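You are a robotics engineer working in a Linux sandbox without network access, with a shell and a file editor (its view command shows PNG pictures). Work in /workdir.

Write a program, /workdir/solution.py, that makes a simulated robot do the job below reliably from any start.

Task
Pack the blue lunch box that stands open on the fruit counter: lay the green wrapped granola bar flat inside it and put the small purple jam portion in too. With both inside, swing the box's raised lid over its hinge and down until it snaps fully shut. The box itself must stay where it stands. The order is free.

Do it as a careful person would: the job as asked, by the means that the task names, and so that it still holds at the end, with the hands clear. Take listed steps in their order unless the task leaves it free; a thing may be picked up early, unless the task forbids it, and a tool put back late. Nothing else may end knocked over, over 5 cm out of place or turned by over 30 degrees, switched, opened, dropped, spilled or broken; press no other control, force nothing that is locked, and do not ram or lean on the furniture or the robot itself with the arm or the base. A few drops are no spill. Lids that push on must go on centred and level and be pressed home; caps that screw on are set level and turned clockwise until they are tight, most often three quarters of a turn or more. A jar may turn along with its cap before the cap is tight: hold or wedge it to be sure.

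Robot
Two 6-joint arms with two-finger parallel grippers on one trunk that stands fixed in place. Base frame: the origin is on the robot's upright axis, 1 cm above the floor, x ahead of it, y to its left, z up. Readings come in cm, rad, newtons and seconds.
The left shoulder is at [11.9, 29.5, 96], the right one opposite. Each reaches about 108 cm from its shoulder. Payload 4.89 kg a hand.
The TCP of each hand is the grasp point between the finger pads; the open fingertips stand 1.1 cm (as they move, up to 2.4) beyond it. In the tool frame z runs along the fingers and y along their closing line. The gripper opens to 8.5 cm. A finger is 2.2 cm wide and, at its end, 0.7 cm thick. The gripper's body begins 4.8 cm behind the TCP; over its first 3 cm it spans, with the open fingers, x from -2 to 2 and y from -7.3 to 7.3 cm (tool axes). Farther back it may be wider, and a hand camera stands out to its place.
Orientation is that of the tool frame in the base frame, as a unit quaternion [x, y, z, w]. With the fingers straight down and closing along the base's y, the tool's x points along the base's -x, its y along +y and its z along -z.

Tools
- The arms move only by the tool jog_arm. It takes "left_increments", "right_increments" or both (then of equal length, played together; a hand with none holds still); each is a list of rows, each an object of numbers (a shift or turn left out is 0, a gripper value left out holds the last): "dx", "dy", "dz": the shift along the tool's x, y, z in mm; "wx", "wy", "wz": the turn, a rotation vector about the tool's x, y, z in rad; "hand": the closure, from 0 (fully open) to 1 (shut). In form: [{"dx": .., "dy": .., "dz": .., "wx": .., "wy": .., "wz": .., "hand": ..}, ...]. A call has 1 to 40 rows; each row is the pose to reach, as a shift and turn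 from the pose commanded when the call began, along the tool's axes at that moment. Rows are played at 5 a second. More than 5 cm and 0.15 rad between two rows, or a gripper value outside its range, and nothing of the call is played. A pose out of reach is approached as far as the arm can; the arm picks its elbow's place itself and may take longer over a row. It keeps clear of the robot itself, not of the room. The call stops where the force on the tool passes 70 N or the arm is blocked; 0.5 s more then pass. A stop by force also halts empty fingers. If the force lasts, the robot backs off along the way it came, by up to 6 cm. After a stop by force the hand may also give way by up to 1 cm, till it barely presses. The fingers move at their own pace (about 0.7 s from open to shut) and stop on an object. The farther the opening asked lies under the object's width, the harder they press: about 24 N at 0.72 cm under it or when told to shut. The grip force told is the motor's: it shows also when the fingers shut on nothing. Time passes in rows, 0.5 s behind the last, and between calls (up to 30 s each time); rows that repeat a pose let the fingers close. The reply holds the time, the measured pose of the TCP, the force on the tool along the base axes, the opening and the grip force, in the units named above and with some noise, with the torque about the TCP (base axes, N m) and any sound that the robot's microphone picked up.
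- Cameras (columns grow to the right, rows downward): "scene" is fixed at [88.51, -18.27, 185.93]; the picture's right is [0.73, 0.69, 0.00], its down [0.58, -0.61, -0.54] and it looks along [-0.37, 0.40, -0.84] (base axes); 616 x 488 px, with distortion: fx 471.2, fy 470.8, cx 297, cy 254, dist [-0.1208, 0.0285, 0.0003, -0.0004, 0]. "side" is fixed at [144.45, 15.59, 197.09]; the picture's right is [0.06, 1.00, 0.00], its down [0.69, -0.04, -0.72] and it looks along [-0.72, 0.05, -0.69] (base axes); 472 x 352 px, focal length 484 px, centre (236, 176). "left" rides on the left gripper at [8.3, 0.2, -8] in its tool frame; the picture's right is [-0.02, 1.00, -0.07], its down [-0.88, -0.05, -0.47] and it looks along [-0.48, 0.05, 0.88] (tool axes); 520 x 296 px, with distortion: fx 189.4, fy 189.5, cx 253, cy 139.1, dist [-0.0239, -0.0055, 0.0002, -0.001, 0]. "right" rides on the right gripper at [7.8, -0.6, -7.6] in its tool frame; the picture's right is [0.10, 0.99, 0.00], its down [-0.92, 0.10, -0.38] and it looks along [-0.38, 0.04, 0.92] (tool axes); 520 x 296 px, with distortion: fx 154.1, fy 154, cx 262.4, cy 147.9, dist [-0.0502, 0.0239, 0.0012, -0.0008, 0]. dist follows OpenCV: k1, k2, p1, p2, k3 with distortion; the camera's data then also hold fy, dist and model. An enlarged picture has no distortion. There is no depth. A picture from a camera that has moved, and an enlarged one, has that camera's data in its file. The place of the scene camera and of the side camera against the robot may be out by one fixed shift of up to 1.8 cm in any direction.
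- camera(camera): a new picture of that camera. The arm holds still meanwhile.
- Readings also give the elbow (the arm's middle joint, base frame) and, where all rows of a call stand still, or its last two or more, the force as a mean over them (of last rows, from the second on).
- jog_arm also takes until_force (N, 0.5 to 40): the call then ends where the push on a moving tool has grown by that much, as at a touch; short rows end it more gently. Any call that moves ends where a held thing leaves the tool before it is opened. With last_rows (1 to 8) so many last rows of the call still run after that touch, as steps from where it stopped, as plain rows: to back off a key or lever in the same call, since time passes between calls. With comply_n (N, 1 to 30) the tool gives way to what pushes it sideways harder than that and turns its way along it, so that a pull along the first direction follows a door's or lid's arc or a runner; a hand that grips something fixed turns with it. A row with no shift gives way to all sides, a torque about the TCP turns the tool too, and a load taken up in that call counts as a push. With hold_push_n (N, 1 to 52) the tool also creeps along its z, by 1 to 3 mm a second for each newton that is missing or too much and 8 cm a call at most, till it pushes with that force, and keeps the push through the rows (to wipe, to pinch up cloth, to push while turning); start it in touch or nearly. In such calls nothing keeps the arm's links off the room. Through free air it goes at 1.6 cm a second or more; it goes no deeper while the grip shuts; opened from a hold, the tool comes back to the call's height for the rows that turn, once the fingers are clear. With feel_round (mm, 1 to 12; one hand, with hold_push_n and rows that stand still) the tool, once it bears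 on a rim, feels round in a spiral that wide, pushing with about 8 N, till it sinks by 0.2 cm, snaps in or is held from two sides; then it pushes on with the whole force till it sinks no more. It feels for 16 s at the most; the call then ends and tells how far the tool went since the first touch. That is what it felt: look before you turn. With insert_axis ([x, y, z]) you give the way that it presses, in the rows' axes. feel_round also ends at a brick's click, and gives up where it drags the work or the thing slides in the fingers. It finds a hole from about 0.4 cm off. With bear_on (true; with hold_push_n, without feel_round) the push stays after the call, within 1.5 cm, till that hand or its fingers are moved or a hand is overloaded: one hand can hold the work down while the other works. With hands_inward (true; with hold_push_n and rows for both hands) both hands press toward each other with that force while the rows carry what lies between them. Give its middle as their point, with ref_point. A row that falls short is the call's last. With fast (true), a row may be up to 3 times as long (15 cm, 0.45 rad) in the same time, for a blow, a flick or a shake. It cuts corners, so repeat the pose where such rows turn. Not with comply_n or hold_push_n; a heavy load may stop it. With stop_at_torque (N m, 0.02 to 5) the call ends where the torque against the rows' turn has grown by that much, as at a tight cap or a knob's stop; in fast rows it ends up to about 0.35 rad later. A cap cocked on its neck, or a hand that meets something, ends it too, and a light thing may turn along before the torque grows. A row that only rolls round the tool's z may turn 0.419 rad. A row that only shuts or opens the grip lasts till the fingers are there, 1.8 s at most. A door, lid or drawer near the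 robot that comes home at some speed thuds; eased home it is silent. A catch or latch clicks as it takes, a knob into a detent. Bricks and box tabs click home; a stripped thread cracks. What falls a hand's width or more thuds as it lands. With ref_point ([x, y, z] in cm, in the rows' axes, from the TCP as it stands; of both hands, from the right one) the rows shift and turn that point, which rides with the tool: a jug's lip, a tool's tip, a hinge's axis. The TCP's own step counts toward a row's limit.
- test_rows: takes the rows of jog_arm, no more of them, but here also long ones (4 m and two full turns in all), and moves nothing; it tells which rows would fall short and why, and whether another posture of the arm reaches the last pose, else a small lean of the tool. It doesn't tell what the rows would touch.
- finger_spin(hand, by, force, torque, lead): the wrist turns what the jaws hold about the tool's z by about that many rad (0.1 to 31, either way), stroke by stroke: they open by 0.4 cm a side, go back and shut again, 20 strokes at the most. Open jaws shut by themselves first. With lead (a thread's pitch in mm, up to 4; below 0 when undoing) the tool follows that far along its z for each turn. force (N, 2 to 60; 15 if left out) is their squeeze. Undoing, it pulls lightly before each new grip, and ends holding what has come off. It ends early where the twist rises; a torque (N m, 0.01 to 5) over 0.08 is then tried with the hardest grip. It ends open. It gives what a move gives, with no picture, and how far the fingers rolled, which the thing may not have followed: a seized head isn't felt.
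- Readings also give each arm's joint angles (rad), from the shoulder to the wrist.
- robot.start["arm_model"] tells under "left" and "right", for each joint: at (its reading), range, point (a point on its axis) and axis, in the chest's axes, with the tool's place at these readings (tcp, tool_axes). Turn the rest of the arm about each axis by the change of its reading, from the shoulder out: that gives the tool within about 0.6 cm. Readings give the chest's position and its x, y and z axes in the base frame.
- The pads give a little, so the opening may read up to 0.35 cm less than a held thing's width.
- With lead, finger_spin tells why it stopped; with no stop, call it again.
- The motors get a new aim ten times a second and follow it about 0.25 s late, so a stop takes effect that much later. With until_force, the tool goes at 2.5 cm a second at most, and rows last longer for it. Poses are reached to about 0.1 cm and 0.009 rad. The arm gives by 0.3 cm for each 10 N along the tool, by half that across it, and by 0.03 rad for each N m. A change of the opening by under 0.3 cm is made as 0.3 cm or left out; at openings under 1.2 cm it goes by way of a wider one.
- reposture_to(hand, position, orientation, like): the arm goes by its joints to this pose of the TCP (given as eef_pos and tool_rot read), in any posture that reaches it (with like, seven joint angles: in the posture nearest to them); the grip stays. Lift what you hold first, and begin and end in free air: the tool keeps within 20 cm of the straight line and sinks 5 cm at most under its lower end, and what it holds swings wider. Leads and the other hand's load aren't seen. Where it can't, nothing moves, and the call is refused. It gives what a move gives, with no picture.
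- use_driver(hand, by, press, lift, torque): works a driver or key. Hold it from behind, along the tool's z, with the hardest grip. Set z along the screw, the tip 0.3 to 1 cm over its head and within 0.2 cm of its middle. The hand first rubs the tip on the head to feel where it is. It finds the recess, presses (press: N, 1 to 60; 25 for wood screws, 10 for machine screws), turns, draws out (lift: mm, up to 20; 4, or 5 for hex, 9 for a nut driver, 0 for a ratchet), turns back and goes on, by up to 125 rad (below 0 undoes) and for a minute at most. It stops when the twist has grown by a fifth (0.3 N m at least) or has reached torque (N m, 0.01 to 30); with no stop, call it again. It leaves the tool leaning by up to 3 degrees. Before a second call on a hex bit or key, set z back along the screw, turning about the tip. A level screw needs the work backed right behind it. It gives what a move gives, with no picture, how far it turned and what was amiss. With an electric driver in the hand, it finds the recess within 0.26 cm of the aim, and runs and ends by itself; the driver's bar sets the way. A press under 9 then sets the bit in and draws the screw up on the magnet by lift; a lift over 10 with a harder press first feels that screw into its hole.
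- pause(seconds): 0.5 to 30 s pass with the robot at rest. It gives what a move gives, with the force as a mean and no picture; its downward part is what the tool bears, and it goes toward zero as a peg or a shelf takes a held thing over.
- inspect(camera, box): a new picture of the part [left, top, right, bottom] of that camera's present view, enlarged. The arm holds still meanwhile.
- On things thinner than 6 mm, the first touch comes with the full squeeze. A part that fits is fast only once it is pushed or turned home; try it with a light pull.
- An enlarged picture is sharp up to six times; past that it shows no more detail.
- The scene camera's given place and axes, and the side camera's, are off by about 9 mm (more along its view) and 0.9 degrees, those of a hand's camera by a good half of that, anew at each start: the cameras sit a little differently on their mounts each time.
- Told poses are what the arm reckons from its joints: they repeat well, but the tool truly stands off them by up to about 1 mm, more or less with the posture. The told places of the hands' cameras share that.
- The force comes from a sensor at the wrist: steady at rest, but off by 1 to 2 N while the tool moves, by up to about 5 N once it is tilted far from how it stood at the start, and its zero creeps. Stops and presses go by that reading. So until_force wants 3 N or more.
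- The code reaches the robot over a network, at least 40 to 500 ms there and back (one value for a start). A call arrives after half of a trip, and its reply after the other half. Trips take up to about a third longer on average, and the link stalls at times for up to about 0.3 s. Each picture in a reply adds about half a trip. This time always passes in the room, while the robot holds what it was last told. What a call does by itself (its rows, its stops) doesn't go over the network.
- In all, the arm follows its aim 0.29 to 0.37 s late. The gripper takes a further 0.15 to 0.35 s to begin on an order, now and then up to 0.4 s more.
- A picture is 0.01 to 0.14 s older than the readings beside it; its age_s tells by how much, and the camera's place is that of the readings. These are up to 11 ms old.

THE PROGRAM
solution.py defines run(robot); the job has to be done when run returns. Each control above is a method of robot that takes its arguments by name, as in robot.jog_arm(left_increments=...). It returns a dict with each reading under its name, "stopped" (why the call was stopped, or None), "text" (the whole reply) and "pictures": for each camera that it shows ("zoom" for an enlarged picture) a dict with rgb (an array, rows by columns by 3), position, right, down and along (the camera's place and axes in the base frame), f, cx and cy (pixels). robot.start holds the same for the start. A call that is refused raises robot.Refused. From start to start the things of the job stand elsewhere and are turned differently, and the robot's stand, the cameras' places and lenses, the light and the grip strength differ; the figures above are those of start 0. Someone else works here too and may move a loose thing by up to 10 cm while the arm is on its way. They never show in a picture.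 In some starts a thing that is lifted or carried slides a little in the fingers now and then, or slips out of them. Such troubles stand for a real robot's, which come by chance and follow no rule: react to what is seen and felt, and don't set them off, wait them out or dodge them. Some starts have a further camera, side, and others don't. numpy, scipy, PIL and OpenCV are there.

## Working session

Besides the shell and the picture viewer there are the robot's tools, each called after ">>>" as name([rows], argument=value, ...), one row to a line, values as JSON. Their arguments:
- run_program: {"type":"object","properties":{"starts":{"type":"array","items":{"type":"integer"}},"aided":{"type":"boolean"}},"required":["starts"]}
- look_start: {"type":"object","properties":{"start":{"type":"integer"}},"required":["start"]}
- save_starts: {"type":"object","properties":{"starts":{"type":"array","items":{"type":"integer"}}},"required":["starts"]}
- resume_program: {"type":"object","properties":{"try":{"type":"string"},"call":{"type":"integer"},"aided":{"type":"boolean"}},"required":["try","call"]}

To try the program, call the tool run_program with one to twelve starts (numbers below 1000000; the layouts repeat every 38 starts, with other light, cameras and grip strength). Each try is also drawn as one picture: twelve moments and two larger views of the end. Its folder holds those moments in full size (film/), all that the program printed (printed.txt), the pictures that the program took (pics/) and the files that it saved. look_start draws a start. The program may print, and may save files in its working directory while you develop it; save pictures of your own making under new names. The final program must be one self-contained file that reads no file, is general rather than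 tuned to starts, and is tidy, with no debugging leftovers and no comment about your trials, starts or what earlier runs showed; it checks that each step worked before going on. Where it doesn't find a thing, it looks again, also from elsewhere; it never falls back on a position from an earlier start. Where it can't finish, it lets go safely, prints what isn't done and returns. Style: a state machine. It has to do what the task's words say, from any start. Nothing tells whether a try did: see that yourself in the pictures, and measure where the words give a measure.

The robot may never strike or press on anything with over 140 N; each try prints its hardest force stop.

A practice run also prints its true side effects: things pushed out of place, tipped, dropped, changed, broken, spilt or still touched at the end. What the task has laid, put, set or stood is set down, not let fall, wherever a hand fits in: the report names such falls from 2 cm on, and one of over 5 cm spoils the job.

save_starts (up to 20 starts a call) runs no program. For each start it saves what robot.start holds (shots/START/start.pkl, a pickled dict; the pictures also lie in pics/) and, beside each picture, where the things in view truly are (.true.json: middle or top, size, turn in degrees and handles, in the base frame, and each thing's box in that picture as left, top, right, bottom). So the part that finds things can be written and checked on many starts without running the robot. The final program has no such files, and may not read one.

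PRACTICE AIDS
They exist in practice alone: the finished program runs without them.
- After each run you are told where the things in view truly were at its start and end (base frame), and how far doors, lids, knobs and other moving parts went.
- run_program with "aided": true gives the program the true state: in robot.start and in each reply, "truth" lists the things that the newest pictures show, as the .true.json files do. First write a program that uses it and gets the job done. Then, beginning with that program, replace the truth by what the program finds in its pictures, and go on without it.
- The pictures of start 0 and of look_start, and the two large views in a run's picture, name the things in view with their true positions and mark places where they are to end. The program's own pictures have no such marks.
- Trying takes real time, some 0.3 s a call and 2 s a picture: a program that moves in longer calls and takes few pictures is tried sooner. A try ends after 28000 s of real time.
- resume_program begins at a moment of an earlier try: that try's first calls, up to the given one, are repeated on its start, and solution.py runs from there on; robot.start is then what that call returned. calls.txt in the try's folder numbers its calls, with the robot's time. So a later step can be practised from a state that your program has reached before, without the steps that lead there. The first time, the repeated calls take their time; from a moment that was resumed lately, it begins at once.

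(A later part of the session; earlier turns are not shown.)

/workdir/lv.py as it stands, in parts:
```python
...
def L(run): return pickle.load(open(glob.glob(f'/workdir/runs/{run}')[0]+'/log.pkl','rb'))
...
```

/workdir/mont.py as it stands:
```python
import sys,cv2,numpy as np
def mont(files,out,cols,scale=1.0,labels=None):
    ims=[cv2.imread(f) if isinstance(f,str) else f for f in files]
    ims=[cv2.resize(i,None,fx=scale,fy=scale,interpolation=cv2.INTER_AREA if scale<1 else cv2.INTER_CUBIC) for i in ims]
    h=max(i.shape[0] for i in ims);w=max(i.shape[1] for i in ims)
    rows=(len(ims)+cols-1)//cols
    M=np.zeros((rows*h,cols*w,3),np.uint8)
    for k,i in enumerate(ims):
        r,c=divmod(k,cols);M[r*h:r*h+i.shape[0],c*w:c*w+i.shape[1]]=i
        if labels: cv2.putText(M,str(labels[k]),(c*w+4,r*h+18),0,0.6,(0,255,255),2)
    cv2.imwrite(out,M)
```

```bash
cd /workdir; ls runs; cat runs/014_start13/log.txt | cut -c1-200 | head -90
```

```text
003_start0
004_start0
005_start0
005_start11
005_start18
005_start19
005_start2
005_start25
005_start28
005_start3
005_start30
005_start36
005_start4
005_start8
006_start9
007_start9
008_start9
009_start0
009_start4
010_start0
010_start4
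011_start18
011_start24
011_start3
011_start35
011_start36
011_start4
012_start3
012_start41
013_start1
013_start10
013_start12
013_start5
013_start6
013_start7
014_start1
014_start10
014_start13
014_start30
014_start5
SURVEY t=0 call 0 cpu 1
   fit 10 box [79.46 39.7  94.13] yaw 9.9 k 1.031 lid 104.9 share 0.95 | true [79.5, 39.7, 94.4] 10.0 [18.5, 11.2] 0
   fit 10 gra [ 71.8  -11.43  94.92] yaw 170.5 tilt 0.0 size [11.47  3.67] share 0.98 | true [71.9, -11.4, 94.8] 171.0 [11.6, 3.7] 0
   fit 10 jam [73.36 15.22 94.98] yaw 158.0 tilt 0.0 size [4.1 4.1] share 1.00 | true [73.3, 15.2, 94.9] -158.0 [4.1, 4.1] 0
CHOOSE t=44 call 26 cpu 8
APPROACH t=44 call 26 cpu 8
   route left [ 71.4 -11.4 102.3] lean 12 roll -21 via [ 48.  23. 117.] [ 60.   6. 110.] risk 0.00
   fit 1 gra [ 76.22 -12.48  94.93] yaw 169.9 tilt 0.0 size [11.59  3.71] share 0.48 | true [76.0, -16.1, 94.8] 170.0 [11.6, 3.7] 0
LOCATE t=58 call 29 cpu 9
   route left [ 73.8 -10.3 106.6] lean 14 roll -116 via [ 72. -11. 104.] [ 73. -11. 105.] risk 0.01
   route left [ 69.8 -20.2 104.6] lean 14 roll -155 via [ 72. -14. 106.] [ 71. -17. 105.] risk 0.02
   fit 2 gra [ 75.99 -16.09  94.93] yaw 170.3 tilt 1.3 size [11.62  3.72] share 1.00 | true [76.0, -16.1, 94.8] 170.0 [11.6, 3.7] 0
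   fit 2 gra [ 75.99 -16.09  94.93] yaw 170.3 tilt 1.3 size [11.62  3.72] share 1.00 | true [76.0, -16.1, 94.8] 170.0 [11.6, 3.7] 0
   fit 2 gra [ 76.   -16.1   94.95] yaw 170.4 tilt 1.2 size [11.61  3.72] share 1.00 | true [76.0, -16.1, 94.8] 170.0 [11.6, 3.7] 0
   fit 2 gra [ 75.97 -16.09  94.94] yaw 170.1 tilt 1.6 size [11.6   3.71] share 1.00 | true [76.0, -16.1, 94.8] 170.0 [11.6, 3.7] 0
   fit 2 gra [ 76.03 -16.1   94.94] yaw 170.6 tilt 1.6 size [11.63  3.72] share 1.00 | true [76.0, -16.1, 94.8] 170.0 [11.6, 3.7] 0
   fit 2 gra [ 75.94 -16.08  94.93] yaw 169.8 tilt 2.4 size [11.6   3.71] share 1.00 | true [76.0, -16.1, 94.8] 170.0 [11.6, 3.7] 0
   fit 2 gra [ 75.9  -16.71  95.93] yaw 170.5 tilt 52.5 size [11.35  3.63] share 0.78 | true [76.0, -16.1, 94.8] 170.0 [11.6, 3.7] 0
   fit 2 gra [ 75.99 -16.07  94.91] yaw 170.3 tilt 5.9 size [11.69  3.74] share 1.00 | true [76.0, -16.1, 94.8] 170.0 [11.6, 3.7] 0
CHOOSE t=65 call 33 cpu 9
APPROACH t=65 call 33 cpu 9
   route left [ 75.6 -16.  102.3] lean 12 roll -23 via [ 71. -16. 106.] [ 72. -16. 103.] risk 0.25
   fit 1 gra [ 75.94 -16.04  94.93] yaw 170.3 tilt 0.0 size [11.69  3.74] share 1.00 | true [76.0, -16.1, 94.8] 170.0 [11.6, 3.7] 0
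GRIP t=73 call 35 cpu 11
   lower -0.54 w 5.24 sq 0.3
   open 3.24 -> 3.56 9.8
   fit 1 gra [ 76.06 -16.05  94.81] yaw -9.8 tilt 1.2 size [11.69  3.74] share 1.00 | true [76.0, -16.1, 94.8] 170.0 [11.6, 3.7] 0
CARRY t=86 call 41 cpu 11
   route left [ 76.8  39.1 101.8] lean 12 roll -21 via [77.  3. 99.] [ 74.  21. 101.] top 4.8 risk 0.11
   fit 1 gra [74.91 27.08 99.91] yaw 21.9 tilt 1.4 size [11.68  3.74] share 1.00 | true [74.8, 27.0, 99.9] -158.0 [11.6, 3.7] 1
   fit 1 box [79.43 39.7  94.13] yaw 10.0 k 1.031 lid 104.9 share 0.86 | true [79.5, 39.7, 94.4] 10.0 [18.5, 11.2] 0
SET_DOWN t=93 call 44 cpu 11
   route left [ 76.7  39.1 101.9] lean 11 roll -20 via [ 74.  31. 102.] [ 76.  35. 102.] top 4.8 risk 0.00
   open 5.16 -> 5.21 0.1
   !! DROP gra at -2.5 -> [-4.8 -3.7  3.3] tilt 22
   open 4.54 -> 4.51 0.0
LOCATE t=102 call 49 cpu 12
   route left [ 80.5  34.7 107.7] lean 0 roll -55 via [ 77.  34. 104.] [ 79.  35. 106.] risk 0.00
   route left [ 80.1  37.6 106.6] lean 14 roll 6 via [ 80.  36. 107.] [ 80.  37. 107.] risk 0.02
   fit 2 box [79.49 39.72 94.13] yaw 9.8 k 1.031 lid 104.9 share 0.66 | true [79.5, 39.7, 94.4] 10.0 [18.5, 11.2] 0
   fit 2 gra [75.45 35.22 97.48] yaw 14.3 tilt 21.5 size [11.78  3.77] share 1.00 | true [75.4, 35.2, 97.4] -165.0 [11.6, 3.7] 22
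   fit 2 gra [75.45 35.22 97.47] yaw 14.3 tilt 21.5 size [11.78  3.77] share 1.00 | true [75.4, 35.2, 97.4] -165.0 [11.6, 3.7] 22
   fit 2 gra [75.44 35.21 97.49] yaw 14.2 tilt 21.1 size [11.75  3.76] share 1.00 | true [75.4, 35.2, 97.4] -165.0 [11.6, 3.7] 22
   fit 2 gra [75.45 35.22 97.48] yaw 14.3 tilt 21.6 size [11.78  3.77] share 1.00 | true [75.4, 35.2, 97.4] -165.0 [11.6, 3.7] 22
   fit 2 gra [74.39 34.99 97.37] yaw 14.1 tilt 15.3 size [11.54  3.69] share 0.58 | true [75.4, 35.2, 97.4] -165.0 [11.6, 3.7] 22
   fit 2 gra [75.46 35.22 97.48] yaw 14.3 tilt 22.0 size [11.79  3.77] share 1.00 | true [75.4, 35.2, 97.4] -165.0 [11.6, 3.7] 22
   fit 2 gra [75.58 35.38 97.99] yaw 14.0 tilt 32.3 size [11.81  3.78] share 0.79 | true [75.4, 35.2, 97.4] -165.0 [11.6, 3.7] 22
   fit 2 gra [75.82 34.65 98.48] yaw 14.2 tilt 59.4 size [11.64  3.73] share 0.72 | true [75.4, 35.2, 97.4] -165.0 [11.6, 3.7] 22
CHOOSE t=108 call 53 cpu 13
APPROACH t=108 call 53 cpu 13
PUSH_CLEAR t=108 call 53 cpu 13
   open 0.00 -> 0.0 16.0
   route left [ 67.3  33.4 102.7] lean 12 roll -159 via [ 75.  37. 105.] [ 70.  35. 105.] risk 0.02
   lower -0.55 w 0.0 sq 16.0
LOCATE t=138 call 61 cpu 14
   route left [ 77.2  38.5 107. ] lean 14 roll -140 via [ 78.  37. 104.] [ 78.  38. 106.] risk 0.00
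   route left [ 85.9  40.3 105.8] lean 14 roll -140 via [ 80.  39. 107.] [ 83.  40. 106.] risk 0.00
   route left [ 82.1  39.5 105.4] lean 14 roll 63 via [ 85.  40. 106.] [ 83.  40. 106.] risk 0.00
   fit 3 box [79.47 39.7  94.13] yaw 9.9 k 1.031 lid 104.9 share 0.04 | true [88.1, 45.8, 94.4] 32.0 [18.5, 11.2] 0
   fit 3 box [88.15 45.81 94.13] yaw 32.2 k 1.031 lid 104.5 share 0.97 | true [88.1, 45.8, 94.4] 32.0 [18.5, 11.2] 0
   fit 3 box [88.14 45.8  94.13] yaw 32.1 k 1.031 lid -14.1 share 0.59 | true [88.1, 45.8, 94.4] 32.0 [18.5, 11.2] 0
   fit 3 box [88.16 45.81 94.13] yaw 32.2 k 1.031 lid 104.6 share 0.98 | true [88.1, 45.8, 94.4] 32.0 [18.5, 11.2] 0
   fit 3 gra [87.96 38.64 95.43] yaw 31.5 tilt 1.6 size [11.75  3.76] share 0.41 | true [86.1, 41.8, 95.2] -149.0 [11.6, 3.7] 0
   fit 3 gra [86.15 41.77 95.44] yaw 31.6 tilt 0.5 size [11.65  3.73] share 1.00 | true [86.1, 41.8, 95.2] -149.0 [11.6, 3.7] 0
   fit 3 gra [86.15 41.76 95.44] yaw 31.6 tilt 0.5 size [11.64  3.72] share 1.00 | true [86.1, 41.8, 95.2] -149.0 [11.6, 3.7] 0
   fit 3 gra [86.16 41.77 95.45] yaw 31.6 tilt 0.6 size [11.65  3.73] share 1.00 | true [86.1, 41.8, 95.2] -149.0 [11.6, 3.7] 0
   fit 3 gra [86.13 41.76 95.44] yaw 31.6 tilt 0.8 size [11.63  3.72] share 1.00 | true [86.1, 41.8, 95.2] -149.0 [11.6, 3.7] 0
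   fit 3 gra [86.17 41.78 95.44] yaw 31.6 tilt 1.0 size [11.66  3.73] share 1.00 | true [86.1, 41.8, 95.2] -149.0 [11.6, 3.7] 0
   fit 3 gra [85.94 42.02 96.15] yaw 31.7 tilt 33.2 size [11.52  3.69] share 0.71 | true [86.1, 41.8, 95.2] -149.0 [11.6, 3.7] 0
   fit 3 gra [86.26 41.49 96.14] yaw 31.4 tilt 35.1 size [11.58  3.71] share 0.81 | true [86.1, 41.8, 95.2] -149.0 [11.6, 3.7] 0
CHOOSE t=150 call 69 cpu 16
APPROACH t=150 call 69 cpu 16
   route left [ 73.1  15.3 102.3] lean 12 roll 4 via [ 79.  31. 104.] [ 76.  23. 103.] risk 0.00
   fit 1 jam [73.33 15.3  94.98] yaw 156.0 tilt 0.0 size [4.1 4.1] share 1.00 | true [73.3, 15.2, 94.9] -158.0 [4.1, 4.1] 0
GRIP t=157 call 72 cpu 17
   lower -0.54 w 5.59 sq 0.1
   open 3.35 -> 3.89 14.5
   fit 1 jam [73.46 15.28 94.96] yaw -15.0 tilt 0.7 size [4.1 4.1] share 1.00 | true [73.3, 15.3, 94.9] -158.0 [4.1, 4.1] 0
CARRY t=170 call 78 cpu 17
   route left [ 83.7  45.8 101.8] lean 12 roll -83 via [ 78.  26. 100.] [ 82.  35. 102.] top 4.8 risk 0.00
   fit 1 jam [81.29 31.77 98.87] yaw 29.7 tilt 1.8 size [4.1 4.1] share 1.00 | true [81.1, 31.7, 98.8] -113.0 [4.1, 4.1] 2
   fit 1 box [88.12 45.8  94.13] yaw 32.2 k 1.031 lid 104.6 share 0.79 | true [88.1, 45.8, 94.4] 32.0 [18.5, 11.2] 0
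SET_DOWN t=175 call 81 cpu 17
   route left [ 83.7  45.8 101.8] lean 12 roll -83 via [ 83.  35. 102.] [ 83.  40. 101.] top 5.6 risk 0.00
   open 5.49 -> 5.51 0.1
   !! DROP jam at -1.5 -> [-6.3 -5.2  3.4] tilt 66
   open 4.90 -> 4.91 0.1
LOCATE t=184 call 86 cpu 18
   route left [ 85.9  38.5 108.1] lean 0 roll 7 via [ 84.  37. 104.] [ 85.  38. 106.] risk 0.00
   route left [ 87.4  40.2 108. ] lean 14 roll 72 via [ 86.  39. 108.] [ 87.  40. 108.] risk 0.00
```

```bash
cd /workdir; cat runs/014_start1/log.txt | cut -c1-190 | head -80; cat lv.py; cat off2.py
```

```text
SURVEY t=0 call 0 cpu 1
   fit 10 box [68.76 41.65 94.07] yaw 149.8 k 1.049 lid 105.1 share 0.95 | true [68.9, 41.7, 94.6] 150.0 [19.0, 11.5] 0
   fit 10 gra [77.43  4.61 94.87] yaw 6.9 tilt 0.0 size [12.06  3.86] share 0.99 | true [77.6, 4.6, 95.0] -173.0 [12.3, 3.9] 0
   fit 10 jam [71.58 19.32 94.92] yaw 71.3 tilt 0.0 size [4.26 4.26] share 0.96 | true [71.7, 19.4, 95.0] -15.0 [4.3, 4.3] 0
CHOOSE t=45 call 29 cpu 8
APPROACH t=45 call 29 cpu 8
   route left [ 77.4   4.6 102.1] lean 0 roll -25 via [ 50.  28. 117.] [ 64.  16. 109.] risk 0.00
   SHORT 0.27 0.004 left [ 77.5   4.7 102.3] lean 0 roll -25 for left [ 77.4   4.6 102.1] lean 0 roll -25 [0.314, 0.794, 0.0, 0.759, 1.555, 1.569, 0.438]
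   fit 1 gra [77.48  4.59 94.87] yaw 7.0 tilt 0.0 size [12.2  3.9] share 1.00 | true [77.6, 4.6, 95.0] -173.0 [12.3, 3.9] 0
GRIP t=58 call 32 cpu 9
   lower -0.34 w 5.32 sq 0.0
   open 3.40 -> 3.76 6.5
   open 3.10 -> 3.72 12.0
   fit 1 gra [77.57  4.58 94.61] yaw 6.7 tilt 2.2 size [12.19  3.9 ] share 1.00 | true [77.6, 4.6, 95.0] -173.0 [12.3, 3.9] 0
CARRY t=72 call 39 cpu 9
   route left [ 71.   40.9 101.8] lean 0 roll 60 via [ 83.  17. 100.] [ 84.  31. 103.] top 5.7 risk 0.03
   fit 1 gra [ 83.82  31.06 100.69] yaw -67.9 tilt 12.7 size [12.19  3.9 ] share 1.00 | true [83.8, 31.2, 101.1] 112.0 [12.3, 3.9] 10
   fit 1 box [68.82 41.63 94.07] yaw 150.0 k 1.049 lid 105.1 share 1.00 | true [68.9, 41.7, 94.6] 150.0 [19.0, 11.5] 0
SET_DOWN t=79 call 42 cpu 10
   route left [ 71.   40.9 101.8] lean 0 roll 60 via [ 80.  35. 102.] [ 76.  38. 102.] top 5.7 risk 0.00
   open 5.32 -> 5.32 0.1
   !! DROP gra at -3.5 -> [-6.3  0.1  3.6] tilt 22
   open 4.70 -> 4.71 0.1
LOCATE t=88 call 47 cpu 10
   route left [ 78.9  35.8 107.7] lean 0 roll 36 via [ 76.  37. 104.] [ 78.  37. 106.] risk 0.01
   route left [ 79.5  36.7 104.7] lean 14 roll 92 via [ 79.  36. 107.] [ 79.  36. 106.] risk 0.00
   fit 2 box [68.81 41.68 94.07] yaw 150.1 k 1.049 lid 105.1 share 0.64 | true [68.9, 41.7, 94.6] 150.0 [19.0, 11.5] 0
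   fit 2 gra [73.04 38.35 97.58] yaw -46.5 tilt 19.2 size [12.19  3.9 ] share 1.00 | true [73.0, 38.3, 97.5] 133.0 [12.3, 3.9] 20
   fit 2 gra [73.04 38.35 97.58] yaw 133.4 tilt 19.1 size [12.19  3.9 ] share 1.00 | true [73.0, 38.3, 97.5] 133.0 [12.3, 3.9] 20
   fit 2 gra [73.05 38.34 97.59] yaw 133.4 tilt 18.5 size [12.16  3.89] share 1.00 | true [73.0, 38.3, 97.5] 133.0 [12.3, 3.9] 20
   fit 2 gra [73.04 38.36 97.59] yaw 133.5 tilt 19.4 size [12.19  3.9 ] share 1.00 | true [73.0, 38.3, 97.5] 133.0 [12.3, 3.9] 20
   fit 2 gra [73.08 38.3  97.59] yaw 133.2 tilt 17.3 size [12.13  3.88] share 1.00 | true [73.0, 38.3, 97.5] 133.0 [12.3, 3.9] 20
   fit 2 gra [73.03 38.37 97.6 ] yaw 133.6 tilt 20.1 size [12.2   3.91] share 1.00 | true [73.0, 38.3, 97.5] 133.0 [12.3, 3.9] 20
   fit 2 gra [72.98 38.38 97.7 ] yaw 133.6 tilt 22.4 size [12.26  3.92] share 1.00 | true [73.0, 38.3, 97.5] 133.0 [12.3, 3.9] 20
   fit 2 gra [72.92 37.91 96.37] yaw 132.6 tilt 43.6 size [12.46  3.99] share 0.73 | true [73.0, 38.3, 97.5] 133.0 [12.3, 3.9] 20
CHOOSE t=93 call 51 cpu 11
APPROACH t=93 call 51 cpu 11
   route left [ 72.8  38.6 104.7] lean 17 roll 60 via [ 77.  37. 105.] [ 75.  38. 105.] risk 0.00
   fit 1 gra [72.89 38.35 97.53] yaw 133.5 tilt 17.3 size [12.24  3.92] share 1.00 | true [73.0, 38.3, 97.5] 133.0 [12.3, 3.9] 20
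GRIP t=97 call 53 cpu 12
   lower None w 4.71 sq 0.0
   open 3.42 -> 3.84 8.3
   fit 1 gra [72.98 38.29 97.31] yaw -46.4 tilt 20.6 size [12.23  3.91] share 1.00 | true [73.0, 38.3, 97.5] 134.0 [12.3, 3.9] 20
CARRY t=109 call 58 cpu 12
   route left [ 71.   41.1 101.3] lean 0 roll 59 via [ 72.  39. 103.] [ 71.  40. 102.] top 7.4 risk 0.00
   fit 1 gra [ 73.    38.19 102.42] yaw -46.7 tilt 21.6 size [12.23  3.91] share 1.00 | true [72.9, 38.3, 102.7] 134.0 [12.3, 3.9] 20
   fit 1 box [68.79 41.68 94.07] yaw 149.8 k 1.049 lid 105.1 share 0.34 | true [68.9, 41.7, 94.6] 150.0 [19.0, 11.5] 0
   fit 1 box [69.   41.91 94.07] yaw 147.9 k 1.049 lid 105.2 share 0.46 | true [68.9, 41.7, 94.6] 150.0 [19.0, 11.5] 0
   fit 1 box [61.75 45.34 94.07] yaw 146.1 k 1.049 lid 2.9 share 0.32 | true [68.9, 41.7, 94.6] 150.0 [19.0, 11.5] 0
   fit 1 box [68.99 41.91 94.07] yaw 147.9 k 1.049 lid 106.1 share 0.46 | true [68.9, 41.7, 94.6] 150.0 [19.0, 11.5] 0
SET_DOWN t=110 call 62 cpu 12
   route left [ 70.9  41.1 101.4] lean 1 roll 59 via [ 72.  39. 103.] [ 71.  40. 102.] top 7.4 risk 0.00
   !! over 4.40 rim 4.11
   lower 0.25 w 3.84 sq 7.8
   open 4.72 -> 4.77 0.0
LOCATE t=123 call 68 cpu 12
   route left [ 74.5  38.6 107.7] lean 0 roll 38 via [ 72.  40. 104.] [ 73.  39. 106.] risk 0.00
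   route left [ 79.3  37.7 105.3] lean 14 roll 62 via [ 76.  38. 107.] [ 78.  38. 106.] risk 0.00
   fit 2 box [68.81 41.69 94.07] yaw 149.8 k 1.049 lid 105.1 share 0.87 | true [68.9, 41.7, 94.6] 150.0 [19.0, 11.5] 0
   fit 2 gra [71.03 40.97 95.21] yaw -47.9 tilt 1.6 size [12.3   3.94] share 1.00 | true [71.1, 41.0, 95.4] 132.0 [12.3, 3.9] 0
   fit 2 gra [71.03 40.97 95.2 ] yaw 132.1 tilt 1.6 size [12.3   3.94] share 1.00 | true [71.1, 41.0, 95.4] 132.0 [12.3, 3.9] 0
   fit 2 gra [71.04 40.96 95.21] yaw 132.0 tilt 1.9 size [12.3   3.94] share 1.00 | true [71.1, 41.0, 95.4] 132.0 [12.3, 3.9] 0
   fit 2 gra [71.01 40.99 95.24] yaw 132.1 tilt 1.5 size [12.28  3.93] share 1.00 | true [71.1, 41.0, 95.4] 132.0 [12.3, 3.9] 0
   fit 2 gra [71.06 40.92 95.17] yaw 131.9 tilt 2.9 size [12.33  3.95] share 1.00 | true [71.1, 41.0, 95.4] 132.0 [12.3, 3.9] 0
   fit 2 gra [70.99 41.02 95.25] yaw 132.3 tilt 2.2 size [12.28  3.93] share 1.00 | true [71.1, 41.0, 95.4] 132.0 [12.3, 3.9] 0
   fit 2 gra [70.93 40.84 95.86] yaw 132.1 tilt 22.9 size [12.21  3.91] share 0.78 | true [71.1, 41.0, 95.4] 132.0 [12.3, 3.9] 0
   fit 2 gra [71.22 41.11 95.83] yaw 131.9 tilt 29.5 size [12.2  3.9] share 0.79 | true [71.1, 41.0, 95.4] 132.0 [12.3, 3.9] 0
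CHOOSE t=127 call 72 cpu 13
APPROACH t=127 call 72 cpu 13
   route left [ 71.8  19.1 102.2] lean 12 roll -146 via [ 76.  32. 117.] [ 67.  16. 121.] risk 0.00
   fit 1 jam [71.69 19.32 94.92] yaw 72.4 tilt 0.0 size [4.29 4.29] share 1.00 | true [71.7, 19.4, 95.0] -15.0 [4.3, 4.3] 0
GRIP t=136 call 74 cpu 14
   lower -0.36 w 5.83 sq 0.2
   open 3.54 -> 4.01 7.9
   fit 1 jam [71.68 19.33 94.89] yaw 135.0 tilt 1.0 size [4.29 4.29] share 1.00 | true [71.7, 19.4, 95.0] -15.0 [4.3, 4.3] 0
CARRY t=149 call 80 cpu 14
   route left [ 64.7  40.6 101.9] lean 12 roll 136 via [ 86.  16. 101.] [ 84.  37. 102.] top 5.2 risk 0.04
   fit 1 jam [ 83.41  37.38 100.18] yaw -102.1 tilt 4.3 size [4.29 4.29] share 1.00 | true [83.5, 37.5, 100.4] 108.0 [4.3, 4.3] 5
   fit 1 box [68.79 41.64 94.07] yaw 149.8 k 1.049 lid 105.1 share 0.69 | true [68.9, 41.7, 94.6] 150.0 [19.0, 11.5] 0
SET_DOWN t=159 call 83 cpu 15
import pickle,sys,glob,numpy as np,cv2
from mont import mont
def L(run): return pickle.load(open(glob.glob(f'/workdir/runs/{run}')[0]+'/log.pkl','rb'))
def pics(run,a,b): return [(i,r['pictures']['zoom']['rgb'][...,::-1]) for i,(n,k,r) in enumerate(L(run)) if n=='inspect' and a<=i<=b]
if __name__=='__main__':
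    P=[]
    for s in sys.argv[1:]:
        run,a,b=s.split(':'); P+=[(run[9:]+':'+str(i),p) for i,p in pics(run,int(a),int(b))]
    mont([p for _,p in P],'v/a.png',3,1,[i for i,_ in P]); print(len(P))
import sys,time,pickle
from core import *
from off import R
from solution import _tool,_d
W=pickle.load(open('worlds.pkl','rb'))
def put(a,T):
    a.link.readings[a.name+'_eef_pos']=origin(T);a.link.readings[a.name+'_tool_rot']=Rotation.from_matrix(T[:3,:3]).as_quat()
def go(w,a,T,o):
    for b in w.arms:
        if b is not a: put(b,b.rest)
    t=time.time();r,k=w.route(a,T,o);put(a,T);return 'risk %.2f (%.1fs)'%(k,time.time()-t)
for s,w in W.items():
    w.room.cut(w.box.distance(w.room.cells+14*Z)<9,8)
    for a in w.arms: put(a,a.rest)
    print('==',s)
    for n in list(w.items):
        for k in range(3):
            it=w.items[n];t=time.time();g,pl=w.plan_transfer(it,True);dt=time.time()-t
            r1=go(w,g.arm,shift(HOVER*Z)@g.tool,g.opening);g.arm.load=replace(it,pose=g.hold)
            c0=w.visit_risk(g.arm,g.tool,g.opening,w.things(but=it))
            c,T=w.best_place(g.arm,g.arm.load,pl,g.tool);r2=go(w,g.arm,shift(4.8*Z)@T,g.opening)
            it=w.note(replace(it,pose=T@g.hold));g.arm.load=None
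            t=time.time();v=w.viewpoint(origin(it.pose),21);dv=time.time()-t
            print(' ',n[:3],_tool(g.arm,g.tool),'c %.1f'%c0,r1,'->',_tool(g.arm,T)[5:],'c %.1f'%c,r2,'loc',to_local(w.box.pose,origin(it.pose))[:2].round(1),'plan %.1fs'%dt,'view',v is not None,'%.1fs'%dv)
            if w.is_packed(it): break
    t=time.time();a,p=w.plan_swing();dt=time.time()-t
    print('  swing',_tool(a,p[0]),go(w,a,p[0],0.0),w.risk(a,p[:3],0.0,[w.box]).round(1),a.posture(p)[0].max().round(2),to_local(w.box.pose,origin(p[:2])).round(1).tolist(),'%.1fs'%dt,end=' ');put(a,p[-1]);w.box=replace(w.box,lid=0.05)
    a,T=w.plan_press();print('press',_tool(a,T))
```

```bash
cd /workdir; sed -n '80,110p' runs/014_start1/log.txt | grep -v "   fit" | cut -c1-150; echo; grep -v "   fit" runs/014_start30/log.txt | cut -c1-140 | tail -62 | head -48; sed -n '90,110p' runs/014_start13/log.txt | cut -c1-170
```

```text
SET_DOWN t=159 call 83 cpu 15
   route left [ 63.9  41.9 102. ] lean 15 roll 152 via [ 76.  37. 102.] [ 70.  39. 100.] top 4.9 risk 0.00
   open 5.61 -> 5.6 0.0
   !! DROP jam at -1.2 -> [-7.9 -2.4  2.2] tilt 151
   open 5.09 -> 5.07 0.1
LOCATE t=167 call 88 cpu 16
   route left [ 74.9  33.3 107.7] lean 0 roll 124 via [ 77.  36. 104.] [ 76.  35. 106.] risk 0.00
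   route left [ 36.  40. 124.] lean 0 roll 23 via [ 64.  38. 116.] [ 51.  39. 121.] risk 0.00
   route left [ 65.5  48.  106.1] lean 14 roll -96 via [ 46.  43. 118.] [ 56.  45. 112.] risk 0.00
   route left [ 56.1  23.2 105. ] lean 14 roll 77 via [ 59.  42. 118.] [ 55.  29. 116.] risk 0.01
   route left [ 71.   46.  106.1] lean 14 roll 132 via [ 61.  26. 116.] [ 67.  35. 115.] risk 0.02
   route left [ 64.1  46.  105.5] lean 14 roll 71 via [ 69.  46. 106.] [ 66.  46. 106.] risk 0.00
   route left [ 78.   32.3 107.5] lean 0 roll 153 via [ 69.  41. 106.] [ 73.  37. 107.] risk 0.00
   route left [ 36.  40. 124.] lean 0 roll 23 via [ 64.  37. 115.] [ 50.  39. 119.] risk 0.00
   route right [ 63.  -26.6 106.1] lean 14 roll -145 via [ 45. -29. 118.] [ 54. -28. 112.] risk 0.00
   route right [ 82.7 -22.9 106.1] lean 14 roll -112 via [ 69. -24. 106.] [ 76. -23. 106.] risk 0.00
   route right [ 68.7  -8.5 105.9] lean 14 roll -98 via [ 78. -18. 106.] [ 73. -13. 106.] risk 0.00
   route right [ 79.4  -6.1 106.1] lean 14 roll -131 via [ 72.  -8. 106.] [ 76.  -7. 106.] risk 0.00
   route right [ 67.1  10.  105.9] lean 14 roll -148 via [ 75.  -1. 106.] [ 71.   5. 106.] risk 0.00
   route right [ 78.    9.9 106.1] lean 14 roll -152 via [ 71.  10. 105.] [ 75.   9. 105.] risk 0.10
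   route right [ 65.3  24.7 104.2] lean 29 roll -21 via [ 73.  12. 105.] [ 69.  18. 105.] risk 0.10
   route right [ 36. -30. 124.] lean 0 roll -3 via [ 56.   6. 111.] [ 46. -12. 117.] risk 0.00
   route left [ 82.   36.8 106.1] lean 14 roll -110 via [ 51.  39. 118.] [ 67.  38. 112.] risk 0.00
   route left [ 74.   53.2 106.1] lean 14 roll -8 via [ 79.  42. 106.] [ 77.  48. 106.] risk 0.00
   route left [ 80.3  54.2 104.9] lean 14 roll -37 via [ 76.  53. 106.] [ 78.  54. 105.] risk 0.00
   !! Failure('the jam portion is nowhere to be seen on the counter')
   route left [ 36.  40. 124.] lean 0 roll 23 via [ 66.  50. 111.] [ 51.  45. 118.] risk 0.00
   SHORT 0.31 0.009 left [ 35.9  39.8 123.8] lean 0 roll 22 for left [ 36.  40. 124.] lean 0 roll 23 [-0.393, -0.485, 0.0, 1.679, 1.201, 1.567, -0.387

   route left [ 82.9  19.4 105.7] lean 14 roll -92 via [ 82.  22. 106.] [ 82.  21. 106.] risk 0.00
   route left [ 83.9  31.8 105.8] lean 14 roll -83 via [ 83.  23. 106.] [ 84.  28. 106.] risk 0.00
   route left [ 75.3   9.3 106.3] lean 14 roll -70 via [ 81.  24. 106.] [ 78.  17. 106.] risk 0.02
   route left [ 36.  40. 124.] lean 0 roll 23 via [ 63.  15. 117.] [ 48.  25. 120.] risk 0.00
   route right [ 62.8 -47.3 106.7] lean 14 roll 127 via [ 45. -36. 118.] [ 54. -42. 112.] risk 0.00
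   route right [ 83.1 -40.  106.3] lean 14 roll -94 via [ 68. -43. 107.] [ 76. -41. 107.] risk 0.00
   route right [ 77.  -25.2 108.2] lean 0 roll -27 via [ 81. -35. 107.] [ 79. -30. 108.] risk 0.00
   route right [ 76.2 -13.1 106.6] lean 14 roll 38 via [ 77. -21. 108.] [ 76. -17. 107.] risk 0.00
   route right [ 76.5  -6.5 107.6] lean 0 roll 47 via [ 76. -11. 107.] [ 76.  -9. 107.] risk 0.00
CHOOSE t=312 call 141 cpu 27
APPROACH t=312 call 141 cpu 27
   route right [ 36. -30. 124.] lean 0 roll -3 via [ 63. -14. 113.] [ 49. -22. 119.] risk 0.00
   route left [ 71.1  -7.4 103. ] lean 12 roll 79 via [ 48.  23. 119.] [ 59.   7. 113.] risk 0.00
   SHORT 0.28 0.008 left [ 71.2  -7.2 102.9] lean 12 roll 79 for left [ 71.1  -7.4 103. ] lean 12 roll 79 [0.421, 0.768, 0.0, 0.812, 1.616, 
LOCATE t=326 call 146 cpu 28
   route left [ 67.2  -9.9 107.6] lean 0 roll 119 via [ 70.  -8. 104.] [ 69.  -9. 106.] risk 0.00
   route left [ 36.  40. 124.] lean 0 roll 23 via [ 57.   7. 113.] [ 46.  23. 119.] risk 0.00
   route left [ 81.4  23.  106.3] lean 14 roll -60 via [ 54.  37. 125.] [ 70.  28. 118.] risk 0.00
   route left [ 82.9  19.4 105.7] lean 14 roll -92 via [ 82.  22. 106.] [ 82.  21. 106.] risk 0.00
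   route left [ 83.9  31.8 105.8] lean 14 roll -83 via [ 83.  23. 106.] [ 84.  28. 106.] risk 0.00
   route left [ 75.3   9.3 106.3] lean 14 roll -70 via [ 81.  24. 106.] [ 78.  17. 106.] risk 0.01
   route left [ 36.  40. 124.] lean 0 roll 23 via [ 67.  15. 117.] [ 52.  27. 119.] risk 0.00
   route right [ 62.8 -47.3 106.7] lean 14 roll 127 via [ 45. -36. 118.] [ 54. -42. 113.] risk 0.00
   route right [ 83.1 -40.  106.3] lean 14 roll -94 via [ 67. -40. 113.] [ 74. -37. 112.] risk 0.00
   route right [ 77.  -25.2 108.2] lean 0 roll -27 via [ 81. -35. 107.] [ 79. -30. 108.] risk 0.00
   route right [ 76.2 -13.1 106.6] lean 14 roll 38 via [ 77. -21. 108.] [ 76. -17. 107.] risk 0.00
   route right [ 76.5  -6.5 107.6] lean 0 roll 47 via [ 76. -11. 107.] [ 76.  -9. 107.] risk 0.00
CHOOSE t=390 call 175 cpu 33
APPROACH t=390 call 175 cpu 33
   route right [ 36. -30. 124.] lean 0 roll -3 via [ 63. -14. 113.] [ 50. -22. 119.] risk 0.00
   route left [ 71.2  -7.4 103. ] lean 12 roll 81 via [ 48.  24. 118.] [ 59.   7. 113.] risk 0.00
GRIP t=404 call 180 cpu 34
   lower None w 5.48 sq 0.1
   open 3.25 -> 3.64 16.2
CARRY t=416 call 185 cpu 34
   route left [ 75.9  20.5 101.5] lean 12 roll -164 via [ 76.  -2. 100.] [ 73.   5. 101.] top 4.8 risk 0.02
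SET_DOWN t=425 call 190 cpu 35
   route left [ 75.9  20.5 101.5] lean 12 roll -164 via [ 76.   8. 102.] [80. 15. 99.] top 5.4 risk 0.00
   !! over 2.70 rim 3.79
   lower 0.74 w 3.64 sq 16.0
   open 4.80 -> 4.84 0.0
LOCATE t=441 call 196 cpu 36
   route left [ 75.1  21.7 108.6] lean 14 roll -158 via [ 76.  21. 104.] [ 75.  21. 107.] risk 0.00
   route left [ 36.  40. 124.] lean 0 roll 23 via [ 60.  19. 119.] [ 42.  30. 124.] risk 0.00
   route left [ 81.4  23.  106.3] lean 14 roll -60 via [ 52.  38. 119.] [ 70.  30. 117.] risk 0.00
   route left [ 82.9  19.4 105.7] lean 14 roll -92 via [ 82.  22. 106.] [ 82.  21. 106.] risk 0.00
   route left [ 83.9  31.8 105.8] lean 14 roll -83 via [ 83.  24. 106.] [ 84.  28. 106.] risk 0.00
   route left [ 75.3   9.3 106.3] lean 14 roll -70 via [ 81.  24. 106.] [ 78.  17. 106.] risk 0.02
   route left [ 87.4  40.2 108. ] lean 14 roll 72 via [ 86.  39. 108.] [ 87.  40. 108.] risk 0.00
   fit 2 box [88.15 45.82 94.13] yaw 32.2 k 1.031 lid 104.6 share 0.60 | true [88.1, 45.8, 94.4] 32.0 [18.5, 11.2] 0
   fit 2 jam [85.4  38.03 96.28] yaw 80.1 tilt 10.1 size [4.11 4.11] share 0.70 | true [85.6, 38.0, 97.5] 27.0 [4.1, 4.1] 66
   fit 2 jam [85.4  38.02 96.26] yaw 68.0 tilt 10.8 size [4.12 4.12] share 0.69 | true [85.6, 38.0, 97.5] 27.0 [4.1, 4.1] 66
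   fit 2 jam [85.36 38.2  96.56] yaw 70.5 tilt 6.4 size [4.11 4.11] share 0.68 | true [85.6, 38.0, 97.5] 27.0 [4.1, 4.1] 66
   fit 2 jam [85.31 38.05 96.44] yaw 72.2 tilt 15.5 size [4.11 4.11] share 0.69 | true [85.6, 38.0, 97.5] 27.0 [4.1, 4.1] 66
   fit 2 jam [84.49 39.2  99.06] yaw 64.9 tilt 58.5 size [4.09 4.09] share 0.64 | true [85.6, 38.0, 97.5] 27.0 [4.1, 4.1] 66
   fit 2 jam [85.57 38.08 97.48] yaw 49.8 tilt 63.7 size [4.09 4.09] share 1.00 | true [85.6, 38.0, 97.5] 27.0 [4.1, 4.1] 66
   fit 2 jam [85.64 38.1  97.54] yaw 43.4 tilt 66.2 size [4.12 4.12] share 1.00 | true [85.6, 38.0, 97.5] 27.0 [4.1, 4.1] 66
   fit 2 jam [84.75 39.18 97.78] yaw 58.6 tilt 35.1 size [4.14 4.14] share 0.41 | true [85.6, 38.0, 97.5] 27.0 [4.1, 4.1] 66
CHOOSE t=192 call 90 cpu 19
APPROACH t=192 call 90 cpu 19
PUSH_CLEAR t=192 call 90 cpu 19
   !! Failure("the fingers can't get at the jam portion")
   route left [ 36.  40. 124.] lean 0 roll 23 via [ 71.  36. 115.] [ 54.  38. 120.] risk 0.00
```

```bash
cd /workdir; python3 lv.py 014_start1:89:91 014_start30:197:199 014_start30:178:180 014_start30:140:141 014_start13:87:88; grep -n "DROP" runs/014_start30/log.txt; python3 -c "
from lv import *
l=L('014_start30')
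for i in (141,180,198):
    print(i,l[i][0],[ (t['name'],t.get('centre'),t.get('tilt'),t.get('size')) for t in l[i][2].get('truth',[]) if 'jam' in t['name']])
"
```

```text
5
36:   !! DROP gra at -3.2 -> [-5.1 -2.7  3. ] tilt 21
125:   !! DROP jam at 0.3 -> [-25.1  -4.3   1.3] tilt 71
141 inspect [('jam portion', [71.0, -7.7, 95.4], 71, [4.1, 4.1, 1.6])]
180 inspect [('jam portion', [71.0, -7.7, 95.4], 71, [4.1, 4.1, 1.6])]
198 jog_arm [('jam portion', [75.6, 20.7, 95.8], 71, [4.1, 4.1, 1.6])]
```

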